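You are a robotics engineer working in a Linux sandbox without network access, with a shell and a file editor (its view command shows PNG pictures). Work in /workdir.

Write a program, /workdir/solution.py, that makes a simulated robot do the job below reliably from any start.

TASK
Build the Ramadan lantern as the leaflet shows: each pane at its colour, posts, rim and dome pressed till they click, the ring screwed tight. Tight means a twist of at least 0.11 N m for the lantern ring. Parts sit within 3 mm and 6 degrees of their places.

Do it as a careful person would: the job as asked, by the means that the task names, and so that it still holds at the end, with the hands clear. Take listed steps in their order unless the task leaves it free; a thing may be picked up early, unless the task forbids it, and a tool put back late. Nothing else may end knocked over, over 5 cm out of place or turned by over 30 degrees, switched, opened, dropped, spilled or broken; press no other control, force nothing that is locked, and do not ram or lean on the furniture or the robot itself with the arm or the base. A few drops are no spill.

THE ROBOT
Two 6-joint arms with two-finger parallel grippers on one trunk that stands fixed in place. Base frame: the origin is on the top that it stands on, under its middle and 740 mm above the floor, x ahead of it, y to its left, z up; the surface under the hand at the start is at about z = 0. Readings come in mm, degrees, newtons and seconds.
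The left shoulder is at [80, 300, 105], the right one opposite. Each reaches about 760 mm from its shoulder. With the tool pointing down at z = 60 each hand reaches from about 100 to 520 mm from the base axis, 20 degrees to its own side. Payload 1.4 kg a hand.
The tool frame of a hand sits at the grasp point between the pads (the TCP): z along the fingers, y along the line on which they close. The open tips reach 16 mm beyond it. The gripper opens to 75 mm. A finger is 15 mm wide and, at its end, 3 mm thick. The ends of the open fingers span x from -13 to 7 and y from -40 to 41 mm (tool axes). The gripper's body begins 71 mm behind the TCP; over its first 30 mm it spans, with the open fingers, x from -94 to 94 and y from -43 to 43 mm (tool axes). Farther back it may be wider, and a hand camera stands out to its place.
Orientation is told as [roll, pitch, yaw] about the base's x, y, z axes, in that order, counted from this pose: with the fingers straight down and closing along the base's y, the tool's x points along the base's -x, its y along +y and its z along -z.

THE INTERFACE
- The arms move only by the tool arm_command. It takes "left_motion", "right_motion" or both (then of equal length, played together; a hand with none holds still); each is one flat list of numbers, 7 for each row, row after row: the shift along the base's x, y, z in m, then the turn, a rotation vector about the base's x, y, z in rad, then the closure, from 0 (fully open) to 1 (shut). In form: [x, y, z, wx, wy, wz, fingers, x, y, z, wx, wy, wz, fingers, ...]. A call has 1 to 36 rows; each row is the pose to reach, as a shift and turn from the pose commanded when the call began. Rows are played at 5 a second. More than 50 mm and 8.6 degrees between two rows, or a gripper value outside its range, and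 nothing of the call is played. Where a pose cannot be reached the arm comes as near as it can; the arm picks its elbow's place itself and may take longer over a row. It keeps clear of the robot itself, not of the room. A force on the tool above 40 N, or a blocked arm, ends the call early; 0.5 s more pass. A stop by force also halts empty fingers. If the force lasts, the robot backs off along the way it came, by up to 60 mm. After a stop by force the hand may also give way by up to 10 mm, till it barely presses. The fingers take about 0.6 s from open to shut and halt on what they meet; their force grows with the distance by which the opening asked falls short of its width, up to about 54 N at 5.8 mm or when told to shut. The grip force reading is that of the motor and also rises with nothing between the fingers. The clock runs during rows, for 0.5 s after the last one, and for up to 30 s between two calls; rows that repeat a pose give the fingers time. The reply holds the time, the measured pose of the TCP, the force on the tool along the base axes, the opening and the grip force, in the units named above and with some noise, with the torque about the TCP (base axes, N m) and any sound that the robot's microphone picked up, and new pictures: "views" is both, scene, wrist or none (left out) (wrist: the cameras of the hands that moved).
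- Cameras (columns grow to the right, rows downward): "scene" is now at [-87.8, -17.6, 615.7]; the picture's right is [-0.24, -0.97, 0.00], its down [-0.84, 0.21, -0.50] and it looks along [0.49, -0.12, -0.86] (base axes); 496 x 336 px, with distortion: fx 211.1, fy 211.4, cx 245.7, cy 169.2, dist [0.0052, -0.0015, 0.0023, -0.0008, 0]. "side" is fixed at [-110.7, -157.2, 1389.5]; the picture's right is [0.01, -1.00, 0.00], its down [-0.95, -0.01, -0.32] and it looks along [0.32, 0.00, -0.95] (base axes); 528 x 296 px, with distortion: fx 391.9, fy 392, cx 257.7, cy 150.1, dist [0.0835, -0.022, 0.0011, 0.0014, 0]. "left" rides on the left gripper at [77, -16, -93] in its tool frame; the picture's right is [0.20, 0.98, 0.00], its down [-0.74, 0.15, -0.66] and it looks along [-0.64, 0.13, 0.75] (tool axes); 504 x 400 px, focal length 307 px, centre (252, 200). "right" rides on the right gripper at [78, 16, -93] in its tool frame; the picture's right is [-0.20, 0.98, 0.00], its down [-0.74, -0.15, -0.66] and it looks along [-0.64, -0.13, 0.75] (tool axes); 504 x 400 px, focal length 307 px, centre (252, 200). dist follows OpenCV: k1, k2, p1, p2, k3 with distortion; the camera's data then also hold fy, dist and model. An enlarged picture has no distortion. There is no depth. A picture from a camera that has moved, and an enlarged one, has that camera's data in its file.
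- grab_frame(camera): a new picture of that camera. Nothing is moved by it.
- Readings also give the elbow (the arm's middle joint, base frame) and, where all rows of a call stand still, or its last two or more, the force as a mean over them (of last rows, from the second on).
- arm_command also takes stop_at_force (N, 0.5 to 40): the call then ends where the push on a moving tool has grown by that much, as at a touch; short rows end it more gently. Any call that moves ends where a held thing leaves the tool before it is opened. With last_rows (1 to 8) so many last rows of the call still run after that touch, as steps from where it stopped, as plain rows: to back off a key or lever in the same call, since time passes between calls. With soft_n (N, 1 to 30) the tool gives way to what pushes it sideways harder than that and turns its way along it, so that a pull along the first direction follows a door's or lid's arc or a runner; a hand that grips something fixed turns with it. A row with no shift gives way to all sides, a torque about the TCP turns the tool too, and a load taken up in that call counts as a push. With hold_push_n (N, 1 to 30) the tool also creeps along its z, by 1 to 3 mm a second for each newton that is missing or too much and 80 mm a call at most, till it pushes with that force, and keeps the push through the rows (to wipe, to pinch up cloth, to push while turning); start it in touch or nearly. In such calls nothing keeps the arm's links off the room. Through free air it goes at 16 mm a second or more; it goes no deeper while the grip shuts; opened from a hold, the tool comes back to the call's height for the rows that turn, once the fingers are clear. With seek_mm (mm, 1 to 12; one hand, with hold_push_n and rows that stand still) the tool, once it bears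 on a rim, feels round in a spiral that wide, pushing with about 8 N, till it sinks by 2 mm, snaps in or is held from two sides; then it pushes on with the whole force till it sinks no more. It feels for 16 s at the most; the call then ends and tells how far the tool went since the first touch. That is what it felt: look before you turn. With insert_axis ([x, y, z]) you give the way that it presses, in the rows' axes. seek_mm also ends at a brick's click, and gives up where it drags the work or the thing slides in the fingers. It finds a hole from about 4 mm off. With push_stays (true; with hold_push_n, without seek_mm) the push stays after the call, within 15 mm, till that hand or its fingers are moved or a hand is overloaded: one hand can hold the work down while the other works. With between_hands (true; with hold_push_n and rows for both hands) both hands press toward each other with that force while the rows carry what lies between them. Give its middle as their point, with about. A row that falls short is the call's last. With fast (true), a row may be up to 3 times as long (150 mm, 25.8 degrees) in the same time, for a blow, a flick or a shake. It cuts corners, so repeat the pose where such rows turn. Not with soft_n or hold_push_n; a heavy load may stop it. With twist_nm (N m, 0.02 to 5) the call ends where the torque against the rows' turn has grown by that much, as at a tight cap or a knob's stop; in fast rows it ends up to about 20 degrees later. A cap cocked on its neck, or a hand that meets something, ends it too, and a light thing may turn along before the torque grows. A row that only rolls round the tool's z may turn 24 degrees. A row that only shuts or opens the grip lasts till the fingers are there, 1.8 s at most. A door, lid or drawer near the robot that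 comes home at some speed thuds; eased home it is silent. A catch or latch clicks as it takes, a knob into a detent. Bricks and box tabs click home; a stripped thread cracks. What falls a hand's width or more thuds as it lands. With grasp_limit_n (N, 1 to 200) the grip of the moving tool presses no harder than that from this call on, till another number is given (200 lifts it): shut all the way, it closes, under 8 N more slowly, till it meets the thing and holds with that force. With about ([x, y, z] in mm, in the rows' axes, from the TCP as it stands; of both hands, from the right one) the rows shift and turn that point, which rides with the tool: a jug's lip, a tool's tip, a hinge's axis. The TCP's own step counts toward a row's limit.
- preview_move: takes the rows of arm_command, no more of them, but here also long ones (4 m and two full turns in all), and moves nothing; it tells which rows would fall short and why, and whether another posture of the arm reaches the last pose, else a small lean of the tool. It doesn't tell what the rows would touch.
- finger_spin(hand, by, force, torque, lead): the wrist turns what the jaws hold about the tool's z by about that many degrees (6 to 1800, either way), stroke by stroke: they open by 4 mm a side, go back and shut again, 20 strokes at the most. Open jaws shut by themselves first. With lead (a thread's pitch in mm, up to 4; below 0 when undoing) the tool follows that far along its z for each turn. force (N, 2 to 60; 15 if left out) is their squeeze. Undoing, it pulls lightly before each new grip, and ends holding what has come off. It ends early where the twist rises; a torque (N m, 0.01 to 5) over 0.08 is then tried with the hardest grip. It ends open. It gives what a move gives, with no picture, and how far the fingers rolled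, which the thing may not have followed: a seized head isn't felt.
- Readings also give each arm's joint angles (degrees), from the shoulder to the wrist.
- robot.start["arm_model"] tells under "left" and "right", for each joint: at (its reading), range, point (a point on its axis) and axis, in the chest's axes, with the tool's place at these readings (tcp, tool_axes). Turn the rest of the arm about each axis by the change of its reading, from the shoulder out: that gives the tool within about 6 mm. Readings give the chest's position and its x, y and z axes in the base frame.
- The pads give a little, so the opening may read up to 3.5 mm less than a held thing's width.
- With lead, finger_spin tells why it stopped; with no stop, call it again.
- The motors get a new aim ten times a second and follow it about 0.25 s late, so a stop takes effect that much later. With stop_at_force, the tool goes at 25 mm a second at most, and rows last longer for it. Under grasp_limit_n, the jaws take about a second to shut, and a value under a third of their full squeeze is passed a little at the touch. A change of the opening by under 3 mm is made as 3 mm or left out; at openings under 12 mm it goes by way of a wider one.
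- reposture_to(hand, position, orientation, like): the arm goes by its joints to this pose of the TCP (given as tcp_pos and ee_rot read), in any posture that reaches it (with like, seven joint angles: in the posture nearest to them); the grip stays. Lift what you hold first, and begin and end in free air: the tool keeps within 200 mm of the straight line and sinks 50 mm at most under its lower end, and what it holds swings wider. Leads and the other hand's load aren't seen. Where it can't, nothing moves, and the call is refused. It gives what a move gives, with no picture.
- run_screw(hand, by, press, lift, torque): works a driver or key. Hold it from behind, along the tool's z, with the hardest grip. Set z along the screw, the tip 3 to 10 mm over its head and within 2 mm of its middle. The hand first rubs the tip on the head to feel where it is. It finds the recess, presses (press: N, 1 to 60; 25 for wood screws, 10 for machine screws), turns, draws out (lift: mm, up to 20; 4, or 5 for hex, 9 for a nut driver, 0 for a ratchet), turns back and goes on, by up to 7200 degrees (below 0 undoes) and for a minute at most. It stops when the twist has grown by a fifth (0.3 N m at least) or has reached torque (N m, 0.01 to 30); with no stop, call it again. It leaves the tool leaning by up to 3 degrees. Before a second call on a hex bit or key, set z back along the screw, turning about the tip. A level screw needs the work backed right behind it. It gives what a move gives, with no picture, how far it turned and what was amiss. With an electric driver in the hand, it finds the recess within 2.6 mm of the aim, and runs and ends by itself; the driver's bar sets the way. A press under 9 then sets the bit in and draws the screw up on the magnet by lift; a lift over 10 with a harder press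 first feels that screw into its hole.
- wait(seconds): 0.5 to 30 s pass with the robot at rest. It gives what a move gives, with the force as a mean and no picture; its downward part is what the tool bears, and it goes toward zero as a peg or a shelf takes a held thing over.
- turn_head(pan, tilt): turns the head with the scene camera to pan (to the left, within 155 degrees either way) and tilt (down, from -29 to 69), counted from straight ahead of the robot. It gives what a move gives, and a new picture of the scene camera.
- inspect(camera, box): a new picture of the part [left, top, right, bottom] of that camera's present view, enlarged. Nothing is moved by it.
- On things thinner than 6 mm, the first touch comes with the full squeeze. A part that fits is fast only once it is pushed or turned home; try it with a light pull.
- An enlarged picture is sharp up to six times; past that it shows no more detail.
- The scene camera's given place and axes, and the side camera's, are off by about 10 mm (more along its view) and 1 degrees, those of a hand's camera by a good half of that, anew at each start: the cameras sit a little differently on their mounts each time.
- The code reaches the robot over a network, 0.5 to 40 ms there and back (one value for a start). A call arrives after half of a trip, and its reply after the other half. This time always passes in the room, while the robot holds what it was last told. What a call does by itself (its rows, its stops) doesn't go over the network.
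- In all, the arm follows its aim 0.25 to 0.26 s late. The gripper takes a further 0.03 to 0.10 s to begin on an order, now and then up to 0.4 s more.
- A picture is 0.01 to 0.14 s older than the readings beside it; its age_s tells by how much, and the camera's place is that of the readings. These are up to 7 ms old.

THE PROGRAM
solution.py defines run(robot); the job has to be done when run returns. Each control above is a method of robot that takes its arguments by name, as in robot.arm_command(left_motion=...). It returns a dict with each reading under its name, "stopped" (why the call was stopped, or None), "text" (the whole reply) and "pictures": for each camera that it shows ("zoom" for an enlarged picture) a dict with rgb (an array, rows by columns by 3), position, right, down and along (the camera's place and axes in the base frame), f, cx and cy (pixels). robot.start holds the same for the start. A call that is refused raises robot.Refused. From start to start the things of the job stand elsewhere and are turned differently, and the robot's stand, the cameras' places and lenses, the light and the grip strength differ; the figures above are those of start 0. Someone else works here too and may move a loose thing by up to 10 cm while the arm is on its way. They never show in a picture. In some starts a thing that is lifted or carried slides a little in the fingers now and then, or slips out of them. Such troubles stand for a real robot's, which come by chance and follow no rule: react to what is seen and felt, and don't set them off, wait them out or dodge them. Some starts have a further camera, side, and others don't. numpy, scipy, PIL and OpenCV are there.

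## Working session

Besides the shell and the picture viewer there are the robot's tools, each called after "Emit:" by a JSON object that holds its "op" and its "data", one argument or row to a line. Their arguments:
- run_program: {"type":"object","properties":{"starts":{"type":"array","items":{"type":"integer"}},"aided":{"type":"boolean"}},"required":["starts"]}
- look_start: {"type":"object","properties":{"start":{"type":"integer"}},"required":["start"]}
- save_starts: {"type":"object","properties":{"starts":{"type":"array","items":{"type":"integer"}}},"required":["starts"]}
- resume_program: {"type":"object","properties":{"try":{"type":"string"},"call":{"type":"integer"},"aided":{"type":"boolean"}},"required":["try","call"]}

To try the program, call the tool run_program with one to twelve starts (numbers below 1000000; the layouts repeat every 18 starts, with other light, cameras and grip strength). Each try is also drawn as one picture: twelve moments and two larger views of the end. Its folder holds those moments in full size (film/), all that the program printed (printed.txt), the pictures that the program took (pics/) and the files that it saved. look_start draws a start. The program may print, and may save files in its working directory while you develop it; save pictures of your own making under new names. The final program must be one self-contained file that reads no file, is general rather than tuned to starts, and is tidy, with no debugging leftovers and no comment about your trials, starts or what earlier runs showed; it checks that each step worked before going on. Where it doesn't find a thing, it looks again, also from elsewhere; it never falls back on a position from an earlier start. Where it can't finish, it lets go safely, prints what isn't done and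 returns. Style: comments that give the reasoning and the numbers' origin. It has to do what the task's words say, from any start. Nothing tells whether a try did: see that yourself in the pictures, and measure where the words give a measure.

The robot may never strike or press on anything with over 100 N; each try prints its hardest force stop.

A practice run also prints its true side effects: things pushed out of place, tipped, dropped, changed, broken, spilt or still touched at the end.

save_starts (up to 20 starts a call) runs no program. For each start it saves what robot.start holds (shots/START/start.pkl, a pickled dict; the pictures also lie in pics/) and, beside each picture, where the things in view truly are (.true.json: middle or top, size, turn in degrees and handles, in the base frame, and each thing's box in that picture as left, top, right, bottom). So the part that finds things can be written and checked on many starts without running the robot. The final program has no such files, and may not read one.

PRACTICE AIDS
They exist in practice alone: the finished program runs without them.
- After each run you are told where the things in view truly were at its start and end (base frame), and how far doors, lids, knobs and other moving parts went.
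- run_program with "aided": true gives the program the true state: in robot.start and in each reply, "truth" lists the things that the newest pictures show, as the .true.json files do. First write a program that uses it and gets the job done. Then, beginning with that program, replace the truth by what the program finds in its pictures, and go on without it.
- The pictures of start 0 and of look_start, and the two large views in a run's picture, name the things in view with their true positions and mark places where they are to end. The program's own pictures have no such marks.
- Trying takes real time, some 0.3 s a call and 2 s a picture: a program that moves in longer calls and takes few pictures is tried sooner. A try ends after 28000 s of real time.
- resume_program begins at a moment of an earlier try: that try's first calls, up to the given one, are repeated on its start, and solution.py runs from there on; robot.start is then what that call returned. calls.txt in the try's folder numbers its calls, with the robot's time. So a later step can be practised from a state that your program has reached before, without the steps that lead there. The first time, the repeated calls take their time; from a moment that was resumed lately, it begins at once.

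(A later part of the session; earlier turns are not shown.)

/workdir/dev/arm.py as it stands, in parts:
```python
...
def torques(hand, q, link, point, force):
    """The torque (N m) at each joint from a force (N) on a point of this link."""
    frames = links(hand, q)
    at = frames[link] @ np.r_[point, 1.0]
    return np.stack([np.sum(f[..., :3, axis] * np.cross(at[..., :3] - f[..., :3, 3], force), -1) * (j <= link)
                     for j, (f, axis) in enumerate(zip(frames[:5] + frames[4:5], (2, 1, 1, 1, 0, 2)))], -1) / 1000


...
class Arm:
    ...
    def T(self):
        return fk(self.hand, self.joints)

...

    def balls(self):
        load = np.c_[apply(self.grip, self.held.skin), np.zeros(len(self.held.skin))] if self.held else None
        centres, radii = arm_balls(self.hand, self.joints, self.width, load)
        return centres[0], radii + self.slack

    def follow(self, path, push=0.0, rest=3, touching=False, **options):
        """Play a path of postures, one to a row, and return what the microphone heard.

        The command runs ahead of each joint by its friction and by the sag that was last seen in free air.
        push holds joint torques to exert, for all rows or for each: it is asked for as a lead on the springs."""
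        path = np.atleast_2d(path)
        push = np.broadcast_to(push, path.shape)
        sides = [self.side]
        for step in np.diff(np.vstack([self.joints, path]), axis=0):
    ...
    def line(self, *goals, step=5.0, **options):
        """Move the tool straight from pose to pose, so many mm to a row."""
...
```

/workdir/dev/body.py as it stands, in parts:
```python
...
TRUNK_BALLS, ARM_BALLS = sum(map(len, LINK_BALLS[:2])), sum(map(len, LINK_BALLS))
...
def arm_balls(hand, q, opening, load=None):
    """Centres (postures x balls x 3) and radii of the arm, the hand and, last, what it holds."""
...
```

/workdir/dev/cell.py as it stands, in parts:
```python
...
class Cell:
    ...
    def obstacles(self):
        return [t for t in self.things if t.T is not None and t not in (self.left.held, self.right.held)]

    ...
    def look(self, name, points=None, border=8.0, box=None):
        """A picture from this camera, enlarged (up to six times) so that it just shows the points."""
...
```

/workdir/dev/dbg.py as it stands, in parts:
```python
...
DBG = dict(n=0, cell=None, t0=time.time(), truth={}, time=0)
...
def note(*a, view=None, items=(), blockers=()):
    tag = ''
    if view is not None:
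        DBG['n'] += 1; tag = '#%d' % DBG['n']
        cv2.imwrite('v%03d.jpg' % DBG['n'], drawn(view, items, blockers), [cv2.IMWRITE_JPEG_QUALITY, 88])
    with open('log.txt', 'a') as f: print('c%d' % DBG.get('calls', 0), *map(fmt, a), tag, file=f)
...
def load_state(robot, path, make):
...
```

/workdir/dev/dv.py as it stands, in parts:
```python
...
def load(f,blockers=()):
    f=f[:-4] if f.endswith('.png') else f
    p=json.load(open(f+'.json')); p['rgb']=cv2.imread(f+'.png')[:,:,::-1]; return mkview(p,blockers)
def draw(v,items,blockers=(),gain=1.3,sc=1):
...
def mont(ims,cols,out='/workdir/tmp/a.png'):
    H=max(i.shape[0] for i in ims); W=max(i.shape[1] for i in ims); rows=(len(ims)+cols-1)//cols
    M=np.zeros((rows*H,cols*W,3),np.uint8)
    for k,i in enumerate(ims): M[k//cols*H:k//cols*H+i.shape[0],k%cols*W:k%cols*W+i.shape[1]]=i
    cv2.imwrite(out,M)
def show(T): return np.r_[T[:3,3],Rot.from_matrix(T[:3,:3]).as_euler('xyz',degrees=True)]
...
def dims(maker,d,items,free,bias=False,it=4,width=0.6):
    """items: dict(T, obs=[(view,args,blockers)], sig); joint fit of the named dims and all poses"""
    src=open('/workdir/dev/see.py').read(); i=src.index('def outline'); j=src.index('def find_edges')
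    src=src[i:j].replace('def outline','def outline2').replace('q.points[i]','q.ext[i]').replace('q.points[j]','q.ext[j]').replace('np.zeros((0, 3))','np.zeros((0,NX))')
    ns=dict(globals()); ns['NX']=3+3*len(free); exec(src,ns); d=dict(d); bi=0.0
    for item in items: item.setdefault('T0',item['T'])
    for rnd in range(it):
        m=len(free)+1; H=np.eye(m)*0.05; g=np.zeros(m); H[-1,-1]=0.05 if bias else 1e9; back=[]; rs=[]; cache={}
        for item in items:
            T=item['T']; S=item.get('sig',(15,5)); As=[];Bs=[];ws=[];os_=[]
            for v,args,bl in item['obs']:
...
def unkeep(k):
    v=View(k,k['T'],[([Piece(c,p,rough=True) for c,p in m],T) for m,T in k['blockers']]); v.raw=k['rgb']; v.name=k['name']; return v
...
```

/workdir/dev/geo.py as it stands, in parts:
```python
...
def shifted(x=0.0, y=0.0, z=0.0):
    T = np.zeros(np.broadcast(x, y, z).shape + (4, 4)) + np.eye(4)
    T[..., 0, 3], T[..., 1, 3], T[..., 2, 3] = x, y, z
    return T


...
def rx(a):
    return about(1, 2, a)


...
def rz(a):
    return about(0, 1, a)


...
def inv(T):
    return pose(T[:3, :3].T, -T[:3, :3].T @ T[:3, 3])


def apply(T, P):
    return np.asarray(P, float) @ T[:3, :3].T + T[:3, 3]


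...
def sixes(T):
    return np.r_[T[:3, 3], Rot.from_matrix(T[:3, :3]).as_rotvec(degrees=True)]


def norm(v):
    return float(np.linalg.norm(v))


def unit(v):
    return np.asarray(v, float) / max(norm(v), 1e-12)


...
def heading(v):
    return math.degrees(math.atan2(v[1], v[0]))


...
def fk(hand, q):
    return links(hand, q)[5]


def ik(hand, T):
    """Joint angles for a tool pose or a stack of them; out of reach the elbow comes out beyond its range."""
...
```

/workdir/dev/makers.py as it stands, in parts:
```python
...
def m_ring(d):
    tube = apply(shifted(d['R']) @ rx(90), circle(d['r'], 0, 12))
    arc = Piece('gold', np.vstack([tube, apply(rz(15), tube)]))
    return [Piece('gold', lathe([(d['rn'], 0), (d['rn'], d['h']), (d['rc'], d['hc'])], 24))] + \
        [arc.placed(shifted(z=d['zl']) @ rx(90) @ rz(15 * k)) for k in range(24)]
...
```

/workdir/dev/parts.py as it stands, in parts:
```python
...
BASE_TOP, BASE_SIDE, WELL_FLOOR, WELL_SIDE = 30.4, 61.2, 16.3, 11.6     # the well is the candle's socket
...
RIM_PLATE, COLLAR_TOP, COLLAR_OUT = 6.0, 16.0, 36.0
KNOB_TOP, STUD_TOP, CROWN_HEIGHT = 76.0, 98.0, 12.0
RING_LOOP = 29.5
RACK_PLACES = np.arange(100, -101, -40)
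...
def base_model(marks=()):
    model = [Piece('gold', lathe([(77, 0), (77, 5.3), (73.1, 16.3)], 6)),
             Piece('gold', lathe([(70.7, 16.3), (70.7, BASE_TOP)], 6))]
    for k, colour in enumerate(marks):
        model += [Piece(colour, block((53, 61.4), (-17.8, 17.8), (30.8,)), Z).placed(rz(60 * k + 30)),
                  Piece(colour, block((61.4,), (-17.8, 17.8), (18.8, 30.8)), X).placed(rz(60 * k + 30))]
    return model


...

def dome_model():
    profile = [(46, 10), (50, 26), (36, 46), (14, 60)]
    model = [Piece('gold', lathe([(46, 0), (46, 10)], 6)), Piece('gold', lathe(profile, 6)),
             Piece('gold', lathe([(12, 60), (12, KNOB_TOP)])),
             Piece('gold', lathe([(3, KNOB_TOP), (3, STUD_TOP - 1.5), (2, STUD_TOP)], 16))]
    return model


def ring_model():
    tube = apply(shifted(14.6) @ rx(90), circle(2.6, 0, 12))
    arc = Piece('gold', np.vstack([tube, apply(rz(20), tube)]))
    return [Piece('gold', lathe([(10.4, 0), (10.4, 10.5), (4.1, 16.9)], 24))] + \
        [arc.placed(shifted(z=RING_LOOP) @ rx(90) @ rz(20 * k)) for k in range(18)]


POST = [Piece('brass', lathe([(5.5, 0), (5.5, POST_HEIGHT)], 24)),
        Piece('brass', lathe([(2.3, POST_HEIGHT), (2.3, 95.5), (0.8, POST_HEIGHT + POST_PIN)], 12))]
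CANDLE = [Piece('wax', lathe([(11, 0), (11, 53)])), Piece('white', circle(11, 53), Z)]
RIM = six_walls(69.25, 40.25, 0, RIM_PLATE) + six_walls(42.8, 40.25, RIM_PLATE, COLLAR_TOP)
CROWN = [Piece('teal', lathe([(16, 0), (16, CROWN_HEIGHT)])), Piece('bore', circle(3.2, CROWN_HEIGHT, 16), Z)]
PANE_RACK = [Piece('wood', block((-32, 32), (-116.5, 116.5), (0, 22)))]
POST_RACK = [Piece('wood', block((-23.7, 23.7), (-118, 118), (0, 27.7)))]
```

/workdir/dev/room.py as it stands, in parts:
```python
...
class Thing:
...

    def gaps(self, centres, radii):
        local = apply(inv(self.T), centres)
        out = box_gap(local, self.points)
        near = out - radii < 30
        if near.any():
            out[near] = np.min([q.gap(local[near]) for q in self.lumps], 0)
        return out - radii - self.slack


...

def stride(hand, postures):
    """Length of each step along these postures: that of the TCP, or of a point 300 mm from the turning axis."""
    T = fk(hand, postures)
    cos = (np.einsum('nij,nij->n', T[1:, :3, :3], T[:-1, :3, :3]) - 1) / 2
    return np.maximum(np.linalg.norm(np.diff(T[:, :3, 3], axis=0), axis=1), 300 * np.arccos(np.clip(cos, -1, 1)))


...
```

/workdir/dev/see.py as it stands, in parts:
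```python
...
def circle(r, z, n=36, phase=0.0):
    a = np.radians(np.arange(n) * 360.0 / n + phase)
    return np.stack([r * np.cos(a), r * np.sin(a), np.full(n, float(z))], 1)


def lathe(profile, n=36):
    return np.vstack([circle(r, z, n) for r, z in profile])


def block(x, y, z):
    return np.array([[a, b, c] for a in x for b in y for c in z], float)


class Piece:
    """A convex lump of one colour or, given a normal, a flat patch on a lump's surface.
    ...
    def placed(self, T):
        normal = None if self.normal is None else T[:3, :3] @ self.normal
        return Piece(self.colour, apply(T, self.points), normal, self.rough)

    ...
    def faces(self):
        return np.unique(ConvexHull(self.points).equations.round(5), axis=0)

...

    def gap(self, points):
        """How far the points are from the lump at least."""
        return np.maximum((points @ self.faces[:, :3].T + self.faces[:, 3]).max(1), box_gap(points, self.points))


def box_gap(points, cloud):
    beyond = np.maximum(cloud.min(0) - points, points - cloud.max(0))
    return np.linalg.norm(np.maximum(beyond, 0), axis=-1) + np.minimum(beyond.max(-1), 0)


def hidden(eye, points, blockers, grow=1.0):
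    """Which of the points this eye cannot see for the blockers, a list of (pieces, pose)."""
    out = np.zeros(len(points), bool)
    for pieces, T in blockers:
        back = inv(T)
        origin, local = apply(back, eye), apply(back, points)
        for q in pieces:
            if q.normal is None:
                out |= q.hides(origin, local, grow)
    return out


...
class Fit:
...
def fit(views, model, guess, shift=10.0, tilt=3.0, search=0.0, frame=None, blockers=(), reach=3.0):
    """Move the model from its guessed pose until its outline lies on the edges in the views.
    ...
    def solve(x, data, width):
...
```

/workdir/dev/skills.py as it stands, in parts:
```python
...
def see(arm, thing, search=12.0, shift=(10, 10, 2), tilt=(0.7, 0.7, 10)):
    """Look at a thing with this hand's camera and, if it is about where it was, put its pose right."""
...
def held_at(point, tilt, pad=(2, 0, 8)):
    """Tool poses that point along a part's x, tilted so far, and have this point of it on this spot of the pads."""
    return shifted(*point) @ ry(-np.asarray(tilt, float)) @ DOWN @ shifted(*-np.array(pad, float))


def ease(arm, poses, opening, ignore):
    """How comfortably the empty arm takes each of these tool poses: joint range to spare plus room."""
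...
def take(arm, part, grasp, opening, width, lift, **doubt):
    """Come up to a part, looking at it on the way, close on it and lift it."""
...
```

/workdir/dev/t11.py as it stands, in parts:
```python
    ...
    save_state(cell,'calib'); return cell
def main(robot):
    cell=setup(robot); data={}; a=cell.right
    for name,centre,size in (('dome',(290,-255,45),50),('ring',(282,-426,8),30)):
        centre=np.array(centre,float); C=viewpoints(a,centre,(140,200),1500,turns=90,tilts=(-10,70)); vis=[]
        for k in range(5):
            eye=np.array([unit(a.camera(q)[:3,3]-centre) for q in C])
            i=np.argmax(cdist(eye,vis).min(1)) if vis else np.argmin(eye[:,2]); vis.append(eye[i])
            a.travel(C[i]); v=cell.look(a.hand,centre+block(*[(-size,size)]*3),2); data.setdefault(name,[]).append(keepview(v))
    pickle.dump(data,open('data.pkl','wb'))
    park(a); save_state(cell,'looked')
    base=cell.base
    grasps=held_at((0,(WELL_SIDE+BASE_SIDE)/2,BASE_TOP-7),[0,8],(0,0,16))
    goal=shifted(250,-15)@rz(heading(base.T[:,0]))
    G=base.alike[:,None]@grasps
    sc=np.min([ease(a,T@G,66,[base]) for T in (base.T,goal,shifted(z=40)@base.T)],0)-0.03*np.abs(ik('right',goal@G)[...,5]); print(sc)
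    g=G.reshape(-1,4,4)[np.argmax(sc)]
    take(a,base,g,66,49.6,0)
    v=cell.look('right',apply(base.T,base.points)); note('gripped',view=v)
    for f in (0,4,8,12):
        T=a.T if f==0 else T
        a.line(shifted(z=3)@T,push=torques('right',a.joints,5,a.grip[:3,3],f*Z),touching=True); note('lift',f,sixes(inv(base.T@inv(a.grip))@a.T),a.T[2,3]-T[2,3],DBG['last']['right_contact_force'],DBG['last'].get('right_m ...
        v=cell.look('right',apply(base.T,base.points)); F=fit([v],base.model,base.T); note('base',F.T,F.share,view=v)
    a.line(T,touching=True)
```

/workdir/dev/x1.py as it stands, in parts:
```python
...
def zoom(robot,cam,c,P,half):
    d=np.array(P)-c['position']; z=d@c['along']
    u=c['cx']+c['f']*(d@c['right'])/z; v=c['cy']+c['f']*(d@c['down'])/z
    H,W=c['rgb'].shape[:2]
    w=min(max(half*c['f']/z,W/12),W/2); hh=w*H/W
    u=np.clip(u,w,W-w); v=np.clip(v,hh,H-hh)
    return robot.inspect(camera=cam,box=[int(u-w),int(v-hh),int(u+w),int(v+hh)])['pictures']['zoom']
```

View /workdir/tmp/a.png

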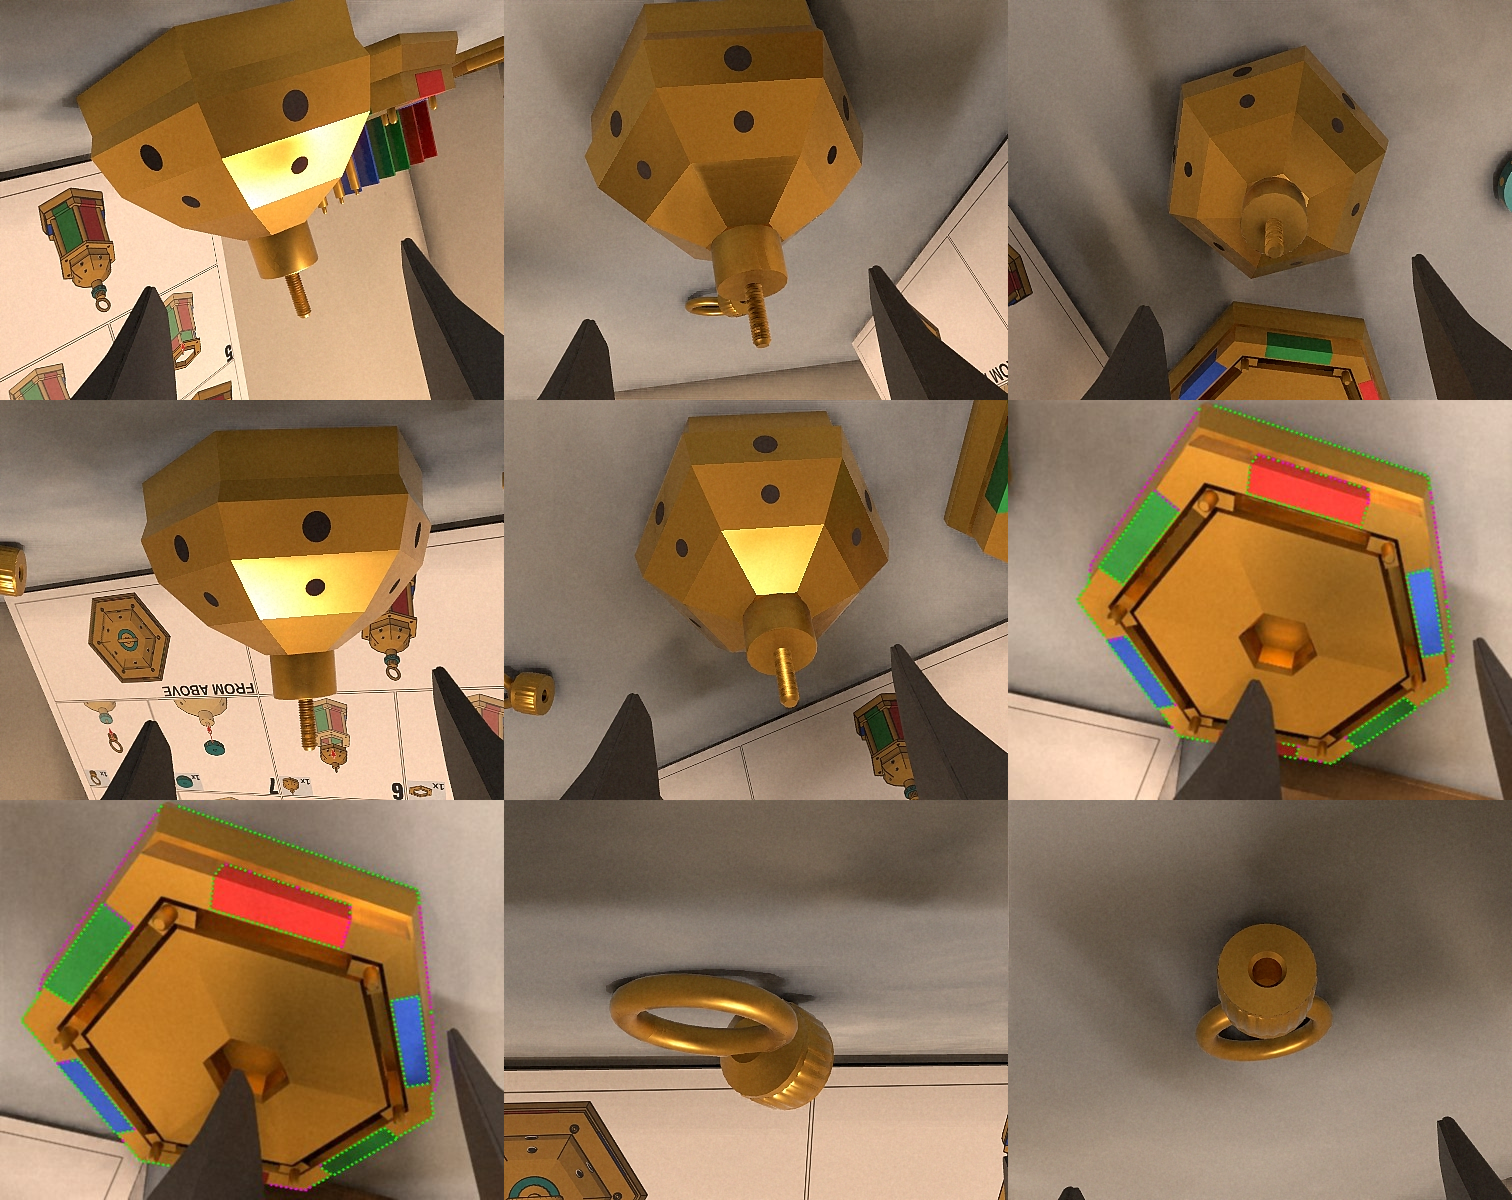

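```bash
cd /workdir; cat > tmp/g5.py <<'E'
exec(open('dev/dv.py').read())
data=pickle.load(open('runs/017_start12/data.pkl','rb'))
def m_dome(d):
    prof = [(d['r1'], d['z1']), (d['r2'], d['z2']), (d['r3'], d['z3']), (d['r4'], d['z4'])]
    model = [Piece('gold', lathe([(d['r0'], 0), (d['r0'], d['z1'])], 6)), Piece('gold', lathe(prof, 6)),
             Piece('gold', lathe([(d['rk'], d['z4']), (d['rk'], d['zk'])])),
             Piece('gold', lathe([(d['rs'], d['zk']), (d['rs'], d['top']-1), (d['rs'] - 1, d['top'])], 16))]
    for (a,z,s,(ra, za), (rb, zb)) in ((d['a1'],d['h1'],d['s1'],prof[1], prof[2]), (d['a2'],d['h2'],d['s2'],prof[1], prof[2])):
        pass
    return model
V=[unkeep(k) for k in data['dome']]
# triangulate hand-picked corners
def tri(obs):
    A=np.zeros((3,3)); b=np.zeros(3)
    for i,uv in obs:
        v=V[i]; r=unit(v.R@np.r_[(np.array(uv)-v.c)/v.f,1]); M=np.eye(3)-np.outer(r,r); A+=M; b+=M@v.o
    return np.linalg.solve(A,b)
tip=tri([(0,(305,316)),(1,(258,346)),(3,(309,349)),(4,(286,304))]); print('tip',tip)
def prof(i,pts):
    v=V[i]; out=[]
    for uv in pts:   # silhouette corners, taken in the plane through the axis that faces the camera
        r=v.R@np.r_[(np.array(uv)-v.c)/v.f,1]; n=unit((v.o-tip)*[1,1,0]); P=v.o+r*((tip-v.o)@n)/(r@n); out.append((round(norm((P-tip)[:2]),1),round(P[2],1)))
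    print(out)
prof(3,[(143,82),(146,122),(141,140),(160,187),(215,232),(270,255),(273,292),(335,290),(300,302),(424,78),(424,108),(432,122),(415,170)])
ims=[cv2.resize(V[3].raw[20:360,100:440,::-1],None,fx=2.2,fy=2.2,interpolation=cv2.INTER_CUBIC)]
f=sorted(glob.glob('runs/017_start12/pics/*zoom.png'))[-1]; ims.append(cv2.resize(cv2.imread(f)[60:400,0:340],None,fx=2.2,fy=2.2,interpolation=cv2.INTER_CUBIC))
mont(ims,2)
E
python3 tmp/g5.py
```

```text
tip [ 293.13 -255.49   97.5 ]
[(50.1, np.float64(-1.4)), (50.8, np.float64(11.7)), (53.3, np.float64(17.6)), (48.6, np.float64(34.2)), (30.5, np.float64(51.6)), (11.0, np.float64(61.5)), (11.0, np.float64(75.3)), (12.4, np.float64(76.3)), (1.2, np.float64(79.9)), (48.1, np.float64(4.3)), (47.8, np.float64(14.2)), (50.5, np.float64(19.1)), (44.0, np.float64(35.0))]
```

View /workdir/tmp/a.png

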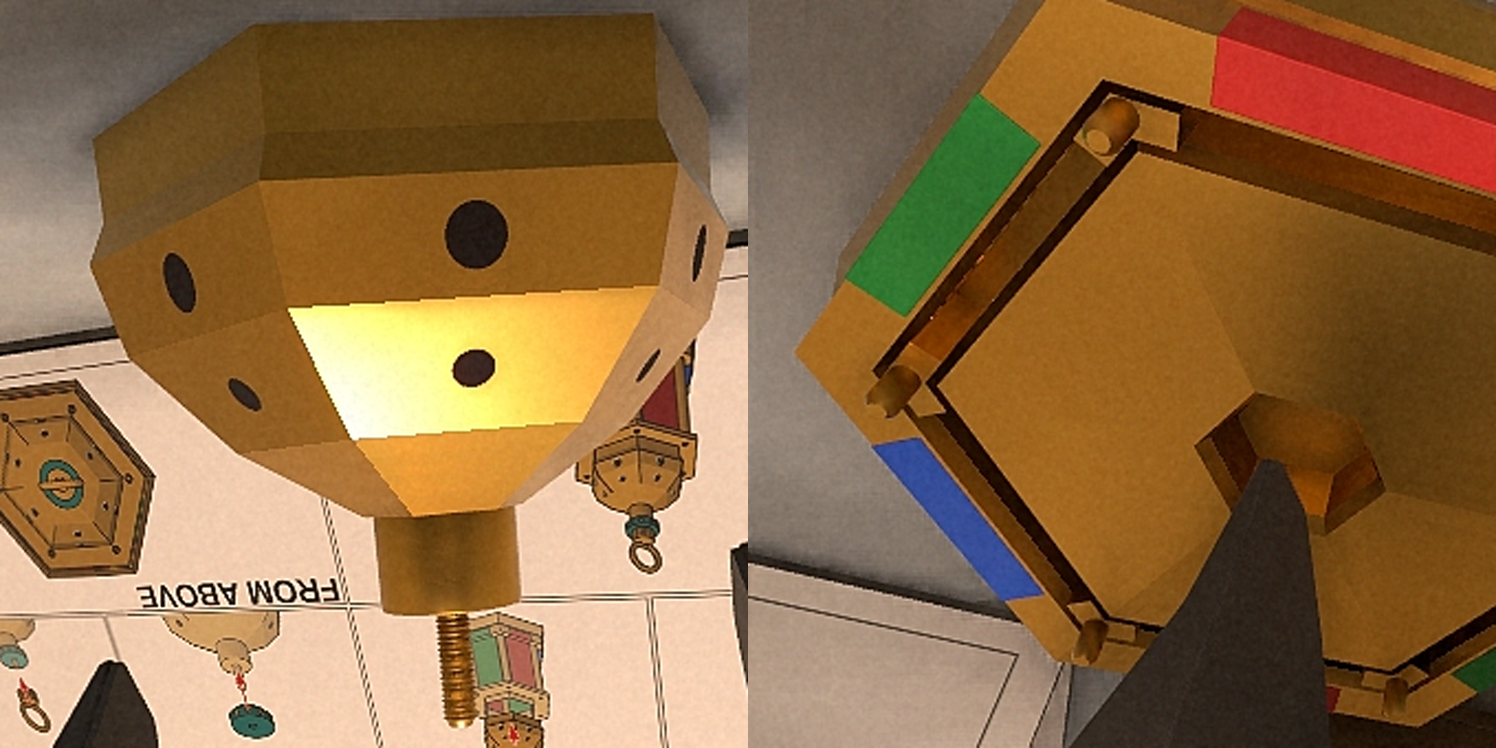

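```bash
cd /workdir; cat > tmp/g6.py <<'E'
exec(open('dev/dv.py').read())
data=pickle.load(open('runs/017_start12/data.pkl','rb'))
def m_dome(d):
    prof = [(d['r0'], d['z0']),(d['r1'], d['z1']), (d['r2'], d['z2']), (d['r3'], d['z3']), (d['r4'], d['z4'])]
    model = [Piece('gold', lathe([(d['r0'], 0), (d['r0'], d['z0'])], 6)), Piece('gold', lathe(prof, 6)),
             Piece('gold', lathe([(d['rk'], d['z4']), (d['rk'], d['zk'])])),
             Piece('gold', lathe([(d['rs'], d['zk']), (d['rs'], d['top']-1), (d['rs'] - 1, d['top'])], 16))]
    for (ra, za), (rb, zb), s, f in ((prof[1], prof[2], d['s1'], d['f1']), (prof[2], prof[3], d['s2'], d['f2'])):
        a, b = np.array([ra * 0.866, 0, za]), np.array([rb * 0.866, 0, zb]); up = unit(b - a); n = np.cross(Y, up)
        dot = Piece('gap', circle(s, 0.3, 12) @ np.array([Y, up, n]) + (a+b)/2 + f * up, n)
        model += [dot.placed(rz(30 + 60 * k)) for k in range(6)]
    return model
d=dict(r0=49,z0=13,r1=52,z1=18,r2=46.5,z2=34,r3=30.5,z3=51,r4=14,z4=62,rk=11.5,zk=76,rs=2.9,top=98,s1=3.5,f1=0,s2=2.7,f2=0)
V=[unkeep(k) for k in data['dome']]; M=m_dome(d)
G=max((fit(V,M,shifted(293,-255.5)@rz(a),(2,2,1),(.3,.3,10),reach=5) for a in range(0,60,10)),key=lambda F:F.count).T; print(show(G))
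items=[dict(T=fit([v],M,G,3,1,reach=4).T,T0=G,obs=[(v,(),[])],sig=(2,1)) for v in V]
free=[k for k in d if k not in('top',)]
d=dims(m_dome,d,items,free,it=6,width=1.5); d=dims(m_dome,d,items,free,it=5,width=.5)
print(np.array([sixes(inv(G)@i['T']) for i in items]))
ims=[draw(i['obs'][0][0],[(m_dome(d),i['T'])]) for i in items[:4]]
V=[unkeep(k) for k in data['ring']]; d=dict(R=14.6,r=2.6,rn=10.4,h=10.5,rc=4.1,hc=16.9,zl=29.5); M=m_ring(d)
G=max((fit(V[i:]+V[:i],M,shifted(292,-411,10.4)@rz(146)@rx(-99),(8,2,8),4,search=20,reach=5) for i in range(5)),key=lambda F:F.count).T; print(show(G))
items=[dict(T=fit([v],M,G,3,1,search=5,reach=3).T,T0=G,obs=[(v,(),[])],sig=(1.5,1)) for v in V]
d=dims(m_ring,d,items,list(d),it=8,width=1); print(np.array([show(i['T']) for i in items]))
ims+=[draw(i['obs'][0][0],[(m_ring(d),i['T'])]) for i in items[2:4]]
mont(ims,3)
E
python3 tmp/g6.py
```

```text
[ 291.94 -255.3    -0.6     0.29    0.14   58.63]
{'r0': 48.67, 'z0': 11.82, 'r1': 51.91, 'z1': 17.77, 'r2': 47.79, 'z2': 33.04, 'r3': 33.2, 'z3': 48.53, 'r4': 12.05, 'z4': 61.89, 'rk': 11.85, 'zk': 77.03, 'rs': 2.79, 's1': 4.09, 'f1': -0.03, 's2': 2.99, 'f2': -0.13} bias 0.00 mad 0.47 sd [0.08 0.25 0.08 0.15 0.1  0.15 0.3  0.26 3.77 2.41 0.04 0.11 0.04 0.03 0.13 0.03 0.23]
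{'r0': 49.34, 'z0': 12.05, 'r1': 52.51, 'z1': 17.93, 'r2': 48.33, 'z2': 32.6, 'r3': 33.54, 'z3': 48.35, 'r4': 13.53, 'z4': 60.81, 'rk': 11.93, 'zk': 76.81, 'rs': 2.78, 's1': 4.09, 'f1': -0.06, 's2': 3.03, 'f2': -0.04} bias -0.00 mad 0.21 sd [0.09 0.3  0.08 0.17 0.11 0.16 0.31 0.27 0.61 0.36 0.04 0.11 0.04 0.03 0.14 0.03 0.23]
[[ 0.99 -2.75 -0.42 -0.58  0.07 -0.79]
 [-0.69  0.05 -0.24  0.4  -0.12 -0.39]
 [ 0.74 -0.28 -2.06  0.65 -0.02 -0.24]
 [ 0.58 -1.31  0.9   0.12  0.49 -0.99]
 [ 0.17 -1.07 -1.63  0.4  -0.06 -0.42]]
[ 298.16 -409.01   13.63 -105.25    0.79  143.49]
{'R': 15.78, 'r': 2.87, 'rn': 11.15, 'h': 11.38, 'rc': 1.55, 'hc': 19.51, 'zl': 32.33} bias 0.00 mad 0.46 sd [0.06 0.01 0.05 0.1  0.26 0.16 0.13]
[[ 299.21 -409.04   12.78 -101.82   -0.06  140.35]
 [ 302.28 -404.79   12.17 -101.55   -0.47  141.47]
 [ 299.81 -405.67   13.33 -102.19    1.3   144.38]
 [ 299.68 -405.62   14.66 -102.38    0.19  141.4 ]
 [ 302.   -408.01   13.36 -102.27    0.12  141.93]]
```

View /workdir/tmp/a.png

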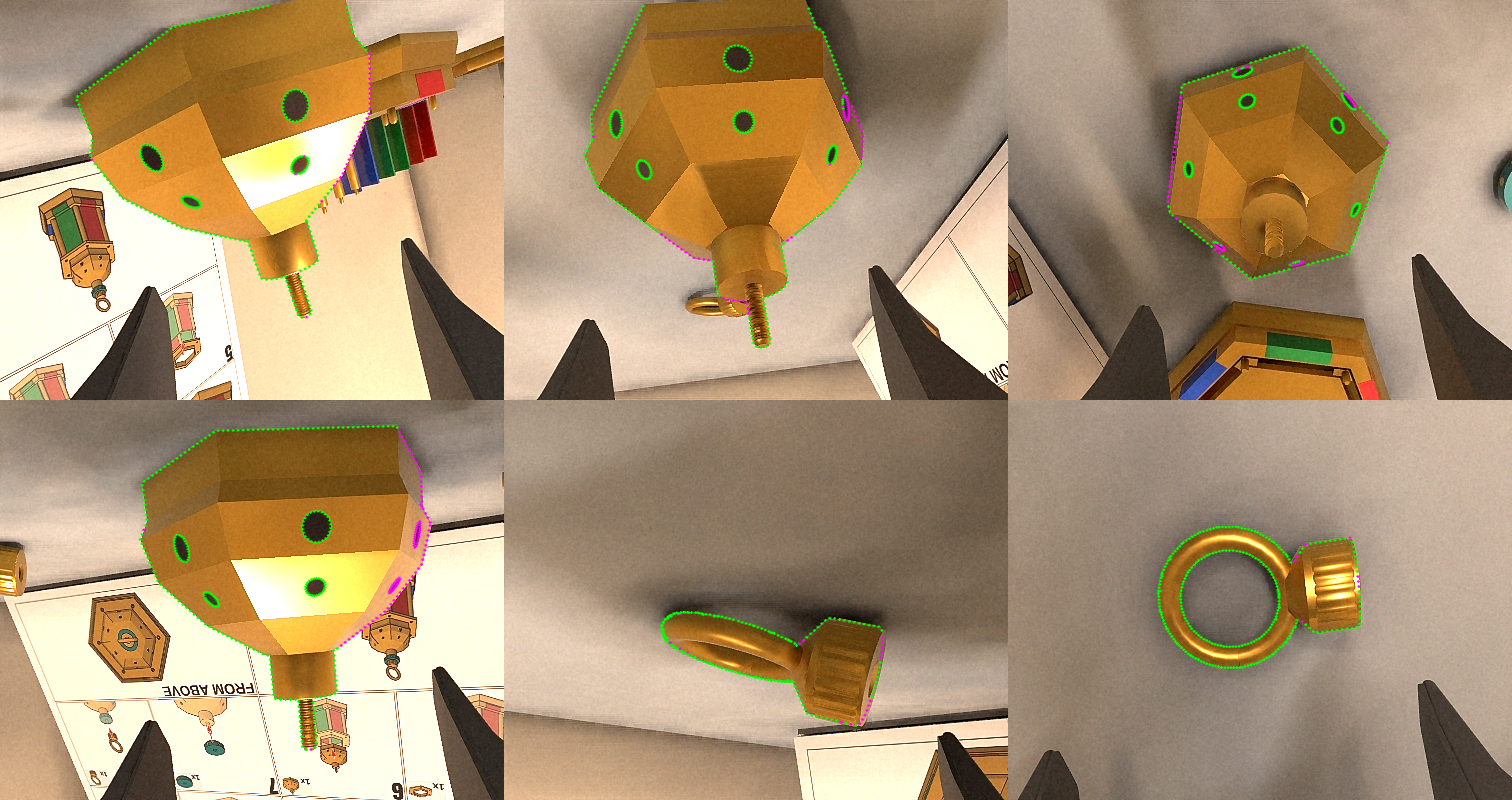

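```bash
cd /workdir; cat > tmp/g7.py <<'E'
exec(open('dev/dv.py').read())
def m_base(d):
    model = [Piece('gold', lathe([(77, 0), (77, d['band']), (d['r1'], d['step'])], 6)), Piece('gold', lathe([(d['r2'], d['step']), (d['r2'], d['top'])], 6))]
    for k, colour in enumerate(('blue', 'red', 'green') * 2):
        model += [q.placed(rz(60 * k + 30)) for q in (Piece(colour, block((d['ma'], d['mb']), (-d['mw'], d['mw']), (d['mz'],)), Z), Piece(colour, block((d['mb'],), (-d['mw'], d['mw']), (d['mlow'], d['mz'])), X))]
    return model
d=dict(band=5.3,r1=73.1,step=16.3,r2=70.7,top=30.4,ma=53,mb=61.4,mw=17.8,mz=30.8,mlow=18.8)
items=[]
F=sorted(glob.glob('runs/017_start12/pics/*zoom.png')); F2=sorted(glob.glob('runs/016_start12/pics/*zoom.png'))
for f in F[2:8]+F[9:15]+F[-2:]+F2[2:10]+F2[11:19]:
    v=load(f); R=fit([v],m_base(d),shifted(335,-110)@rz(-87),30,6,search=35,reach=7); R=fit([v],m_base(d),R.T,10,3)
    if R.share>0.6: items.append(dict(T=R.T,obs=[(v,(),[])]))
print(len(items))
d=dims(m_base,d,items,list(d),it=5,width=1); d=dims(m_base,d,items,list(d),it=4,width=.4,bias=True)
mont([draw(i['obs'][0][0],[(m_base(d),i['T'])],sc=1.5,gain=1.1) for i in (items[11],items[13])],2)
E
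python3 tmp/g7.py
```

```text
30
{'band': 5.8, 'r1': 72.76, 'step': 16.6, 'r2': 70.74, 'top': 30.63, 'ma': 52.87, 'mb': 61.54, 'mw': 18.06, 'mz': 30.81, 'mlow': 18.7} bias 0.00 mad 0.23 sd [0.13 0.1  0.17 0.02 0.04 0.02 0.02 0.01 0.03 0.03]
{'band': 5.75, 'r1': 72.64, 'step': 16.42, 'r2': 70.65, 'top': 30.36, 'ma': 52.79, 'mb': 61.43, 'mw': 18.01, 'mz': 30.64, 'mlow': 18.54} bias 0.09 mad 0.22 sd [0.14 0.12 0.21 0.03 0.05 0.03 0.02 0.01 0.04 0.04]
```

View /workdir/tmp/a.png

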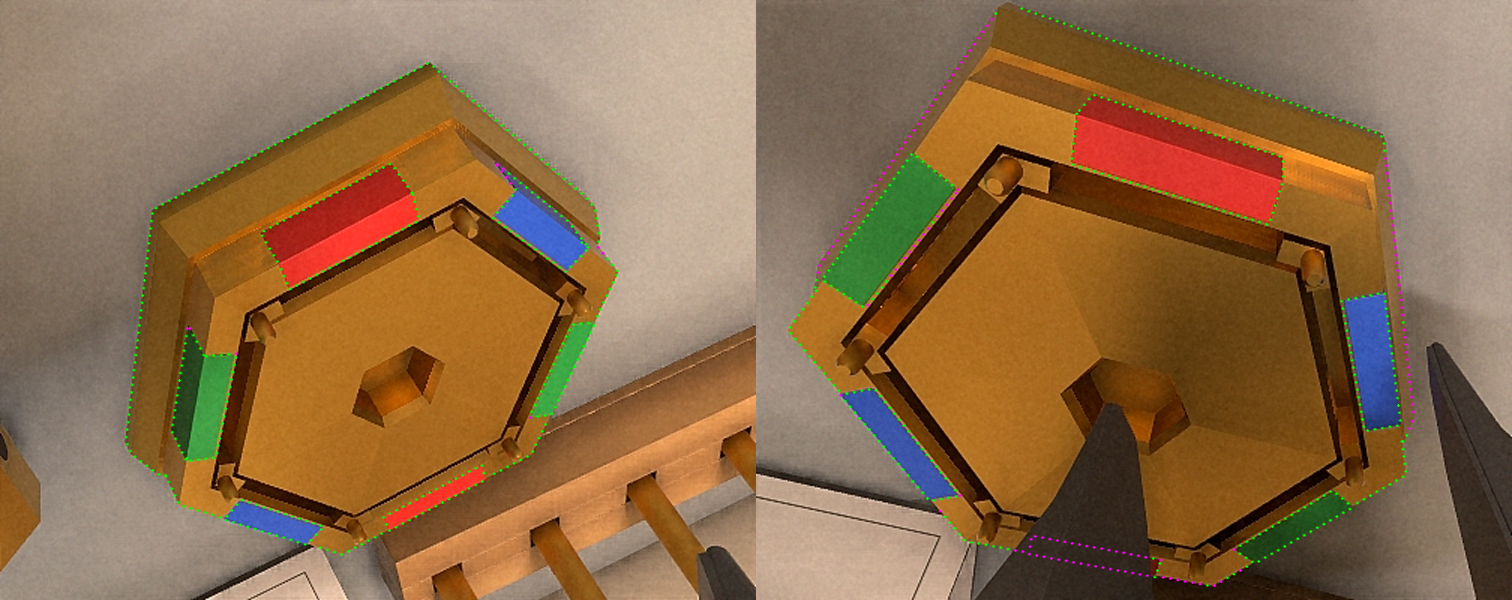

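```bash
cd /workdir; python3 - <<'E'
s=open('dev/parts.py').read()
s=s.replace("(77, 5.3), (73.1, 16.3)","(77, 5.8), (72.7, 16.4)").replace("(70.7, 16.3)","(70.7, 16.4)")
s=s.replace("block((53, 61.4), (-17.8, 17.8), (30.8,))","block((52.85, 61.5), (-18, 18), (30.7,))").replace("block((61.4,), (-17.8, 17.8), (18.8, 30.8))","block((61.5,), (-18, 18), (18.6, 30.7))")
s=s.replace("KNOB_TOP, STUD_TOP, CROWN_HEIGHT = 76.0","KNOB_TOP, STUD_TOP, CROWN_HEIGHT = 77.0").replace("RING_LOOP = 29.5","RING_LOOP = 32.4")
s=s.replace(s[s.index("def dome_model"):s.index("POST = [")],'''def dome_model():
    profile = np.array([(49.2, 12), (52.4, 18), (48.2, 32.6), (33.5, 48.4), (13.5, 61)])
    model = [Piece('gold', lathe([(49.2, 0), profile[0]], 6)), Piece('gold', lathe(profile, 6)),
             Piece('gold', lathe([(11.9, 61), (11.9, KNOB_TOP)])),
             Piece('gold', lathe([(2.8, KNOB_TOP), (2.8, STUD_TOP - 1), (1.8, STUD_TOP)], 16))]
    for band, size in ((1, 4.1), (2, 3.0)):     # a dark dot sits in the middle of each face of two bands
        low, high = (np.array([r * math.sqrt(0.75), 0, z]) for r, z in profile[band:band + 2])
        axes = np.array([Y, unit(high - low), np.cross(Y, unit(high - low))])
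        dot = Piece('gap', circle(size, 0.3, 12) @ axes + (low + high) / 2, axes[2])
        model += [dot.placed(rz(30 + 60 * k)) for k in range(6)]
    return model


def ring_model():
    tube = apply(shifted(15.8) @ rx(90), circle(2.9, 0, 12))
    arc = Piece('gold', np.vstack([tube, apply(rz(15), tube)]))
    return [Piece('gold', lathe([(11.2, 0), (11.2, 11.4), (4, 17.4)], 24))] + \\
        [arc.placed(shifted(z=RING_LOOP) @ rx(90) @ rz(15 * k)) for k in range(24)]


''')
open('dev/parts.py','w').write(s)

s=open('dev/see.py').read()
s=s.replace(s[s.index("    def gap(self, points)"):s.index("def hidden")],'''    def gap(self, points):
        """How far the points (3 x n) are from the lump at least."""
        return np.maximum((self.faces[:, :3] @ points + self.faces[:, 3:]).max(0), box_gap(points, self.points))


def box_gap(points, cloud):
    beyond = np.maximum(cloud.min(0)[:, None] - points, points - cloud.max(0)[:, None])
    return np.sqrt(np.sum(np.maximum(beyond, 0) ** 2, 0)) + np.minimum(beyond.max(0), 0)


''')
open('dev/see.py','w').write(s)

s=open('dev/room.py').read()
s=s.replace(s[s.index("    def gaps(self"):s.index("def stride")],'''    def narrow(self, gaps, centres, radii):
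        """Lower the gaps of these balls (centres 3 x n) where this thing is nearer than all before it."""
        local = self.T[:3, :3].T @ (centres - self.T[:3, 3:])
        near = np.flatnonzero(box_gap(local, self.points) - radii - self.slack < gaps)
        if len(near):
            local = local[:, near]
            gaps[near] = np.minimum(gaps[near], np.min([q.gap(local) for q in self.lumps], 0) - radii[near] - self.slack)


def clearance(arm, postures, opening=None, ignore=(), loaded=True, enough=45.0):
    """For each posture, the least gap (mm) between this arm, with what it holds, and everything else."""
    centres, radii = arm_balls(arm.hand, postures, arm.width if opening is None else opening, arm.load() if loaded else None)
    count, hand = len(centres), slice(ARM_BALLS, None)
    gaps = np.full(centres.shape[:2], enough)
    # The robot itself refuses poses in which the hand folds to within about 20 mm of its own shoulder.
    for k in range(TRUNK_BALLS):
        apart = np.sqrt(np.sum((centres[:, hand] - centres[:, k, None]) ** 2, 2))
        gaps[:, hand] = np.minimum(gaps[:, hand], apart - radii[hand] - radii[k] - 15)
    radii = radii * 1.15 + arm.slack        # the bigger a piece of the arm, the less exactly it is known
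    gaps[:, hand] = np.minimum(gaps[:, hand], centres[:, hand, 2] - radii[hand] - arm.cell.floor)
    gaps, centres, radii = gaps.ravel(), centres.reshape(-1, 3).T.copy(), np.tile(radii, count)
    for thing in arm.cell.obstacles():
        if thing not in ignore:
            thing.narrow(gaps, centres, radii)
    others, sizes = arm.other.balls()
    near = np.flatnonzero(box_gap(centres, np.r_[others - sizes[:, None], others + sizes[:, None]]) - radii - 10 < gaps)
    if len(near):
        gaps[near] = np.minimum(gaps[near], (cdist(others, centres.T[near]) - sizes[:, None]).min(0) - radii[near] - 10)
    return gaps.reshape(count, -1).min(1)


''')
open('dev/room.py','w').write(s)
s=open('dev/arm.py').read()
s=s.replace(s[s.index("    def balls(self)"):s.index("    def follow(")],'''    def load(self):
        return np.c_[apply(self.grip, self.held.skin), np.zeros(len(self.held.skin))] if self.held else None

    def balls(self):
        centres, radii = arm_balls(self.hand, self.joints, self.width, self.load())
        return centres[0], radii + self.slack

''')
open('dev/arm.py','w').write(s)
s=open('dev/t11.py').read()
open('dev/tcom.py','w').write(s[:s.index('def main')])
E
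cat > dev/t12.py <<'E'
def main(robot):
    cell=load_state(robot,'/workdir/runs/017_start12/state_looked.pkl',make); a=cell.right
    cell.dome.T=shifted(292,-255.3)@rz(58); cell.ring.T=shifted(300,-406.5,13.3)@rz(142)@rx(-102); cell.dome.slack=cell.ring.slack=0
    base=cell.base
    grasps=held_at((0,(WELL_SIDE+BASE_SIDE)/2,BASE_TOP-7),[0,8],(0,0,16))
    goal=shifted(250,-15)@rz(heading(base.T[:,0]))
    G=base.alike[:,None]@grasps
    sc=np.min([ease(a,T@G,66,[base]) for T in (base.T,goal,shifted(z=40)@base.T)],0)-0.03*np.abs(ik('right',goal@G)[...,5])
    g=G.reshape(-1,4,4)[np.argmax(sc)]
    take(a,base,g,66,52.5,0); T=a.T; B=base.T
    for f in (0,4,8,12):
        a.line(shifted(z=3)@T,push=torques('right',a.joints,5,a.grip[:3,3],f*Z),touching=True); note('lift',f,sixes(inv(T)@a.T),a.T[2,3]-T[2,3],DBG['last']['right_contact_force'],DBG['last'].get('right_mean force'))
        v=cell.look('right',apply(base.T,base.points)); F=fit([v],base.model,base.T); note('base',F.T,sixes(inv(base.T)@F.T),F.share,view=v)
        if a.T[2,3]-T[2,3]>5: break
    a.line(T,touching=True)
E
./build.sh geo.py see.py body.py parts.py room.py arm.py cell.py skills.py dbg.py tcom.py t12.py
```

```text
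(no output)
```

Emit:
{"op": "resume_program", "data": {
  "try": "017_start12",
  "call": 60,
  "aided": true
}}

```text
start 12: the program ran to its end; ended at 297 s after 18 calls; force stops 0; side effects: fl base is still touched; picture: runs/018_start12/film.png
truly, at the start (base frame, mm): lantern base middle [335.0, -110.0, 19.0], turned -87.0 degrees; lantern candle middle [337.0, 400.0, 29.0], turned -149.0 degrees; red pane middle [461.0, 346.0, 56.0], turned 10.0 degrees; green pane middle [475.0, 268.0, 56.0], turned 10.0 degrees; blue pane middle [488.0, 189.0, 56.0], turned 10.0 degrees; red pane middle [468.0, 307.0, 56.0], turned 10.0 degrees; green pane middle [481.0, 228.0, 56.0], turned 10.0 degrees; blue pane middle [495.0, 149.0, 56.0], turned 10.0 degrees; lantern crown middle [174.0, -211.0, 6.0], turned -109.0 degrees; lantern post middle [452.0, 92.0, 54.0], turned -92.0 degrees; lantern post middle [451.0, 52.0, 54.0], turned -92.0 degrees; lantern post middle [449.0, 12.0, 54.0], turned -92.0 degrees; lantern post middle [448.0, -28.0, 54.0], turned -92.0 degrees; lantern post middle [447.0, -68.0, 54.0], turned -92.0 degrees; lantern post middle [445.0, -108.0, 54.0], turned -92.0 degrees; lantern rim middle [295.0, 138.0, 8.0], turned 111.0 degrees
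truly, at the end (base frame, mm): lantern base middle [336.0, -109.0, 20.0], turned -88.0 degrees; lantern candle middle [337.0, 400.0, 29.0], turned -149.0 degrees; red pane middle [461.0, 346.0, 56.0], turned 10.0 degrees; green pane middle [475.0, 268.0, 56.0], turned 10.0 degrees; blue pane middle [488.0, 189.0, 56.0], turned 10.0 degrees; red pane middle [468.0, 307.0, 56.0], turned 10.0 degrees; green pane middle [481.0, 228.0, 56.0], turned 10.0 degrees; blue pane middle [495.0, 149.0, 56.0], turned 10.0 degrees; lantern crown middle [174.0, -211.0, 6.0], turned -109.0 degrees; lantern post middle [452.0, 92.0, 54.0], turned -92.0 degrees; lantern post middle [451.0, 52.0, 54.0], turned -92.0 degrees; lantern post middle [449.0, 12.0, 54.0], turned -92.0 degrees; lantern post middle [448.0, -28.0, 54.0], turned -92.0 degrees; lantern post middle [447.0, -68.0, 54.0], turned -92.0 degrees; lantern post middle [445.0, -108.0, 54.0], turned -92.0 degrees; lantern rim middle [295.0, 138.0, 8.0], turned 111.0 degrees
real 445 sim 297 calls 78 arm 52 pics 5
```

```bash
cd /workdir/runs/018_start12; cut -c1-220 log.txt; tail -3 calls.txt
```

```text
c62 see base [ 339.3 -110.51 -0.49 0.18 0.25 -87.47] [ 0.46 0.89 -0.49 0.18 0.25 -0.02] 0.84 354 #1
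c64 see base [ 339.31 -109.13 -0.27 0.23 0.38 -87.36] [-1.38 0.07 0.22 0.06 0.13 0.11] 0.80 361 #2
c67 at grasp [-0.15 -0.87 0.61 0.08 -0. 0.06] 
c68 closed 51.30 51.00 
c69 lifted 51.00 
c70 lift 0 [-0.43 0.51 -1.34 0. -0.03 0.1 ] 1.34 [-1.8, -0.8, -1.6] [-1.35, -0.57, -2.73] 
c71 base [ 338.29 -108.93 -0.04 -0.81 0.38 -87.59] [-0.57 -0.52 -1.61 -1.29 0.54 -0.29] 0.81 #3
c72 lift 4 [-1.16 0.63 -3.23 0.03 -0.17 0.07] 3.23 [-1.3, -0.3, -3.6] [-1.51, 0.76, -3.54] 
c73 base [ 337.93 -108.97 1.19 -2.18 0.28 -88.04] [ 0.11 -1.49 -2.53 -2.74 0.43 -0.81] 0.81 #4
c74 lift 8 [-1.36 -0.1 -4.5 0.04 -0.34 0.1 ] 4.51 [1.6, 2.0, -1.2] [1.66, 2.85, -0.77] 
c75 base [ 337.85 -109.59 1.78 -2.92 0.25 -88.31] [ 0.49 -2.06 -3.06 -3.72 0.29 -1.05] 0.82 #5
c76 lift 12 [-1.22 -0.12 -4.37 0.06 -0.36 0.1 ] 4.37 [-0.4, 1.8, -2.1] [-0.45, 1.36, -2.55] 
c77 base [ 337.8 -109.82 1.55 -2.97 0.23 -88.33] [ 0.51 -2.05 -3.09 -3.73 0.28 -1.07] 0.82 #6
76 295.2 s arm_command
77 295.2 s inspect
78 296.6 s arm_command
```

```bash
cd /workdir; python3 - <<'E'
s=open('dev/t12.py').read()
s=s.replace("for f in (0,4,8,12):","for f in (0,3,6,9,12,15):").replace("        v=cell.look(","        note('  aim-read',ik('right',a.aim)-a.q,a.aim[:3,3]-fk('right',a.q)[:3,3],a.push,a.q,a.width)\n        v=cell.look(")
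open('dev/t12.py','w').write(s)
E
./build.sh geo.py see.py body.py parts.py room.py arm.py cell.py skills.py dbg.py tcom.py t12.py
```

```text
(no output)
```

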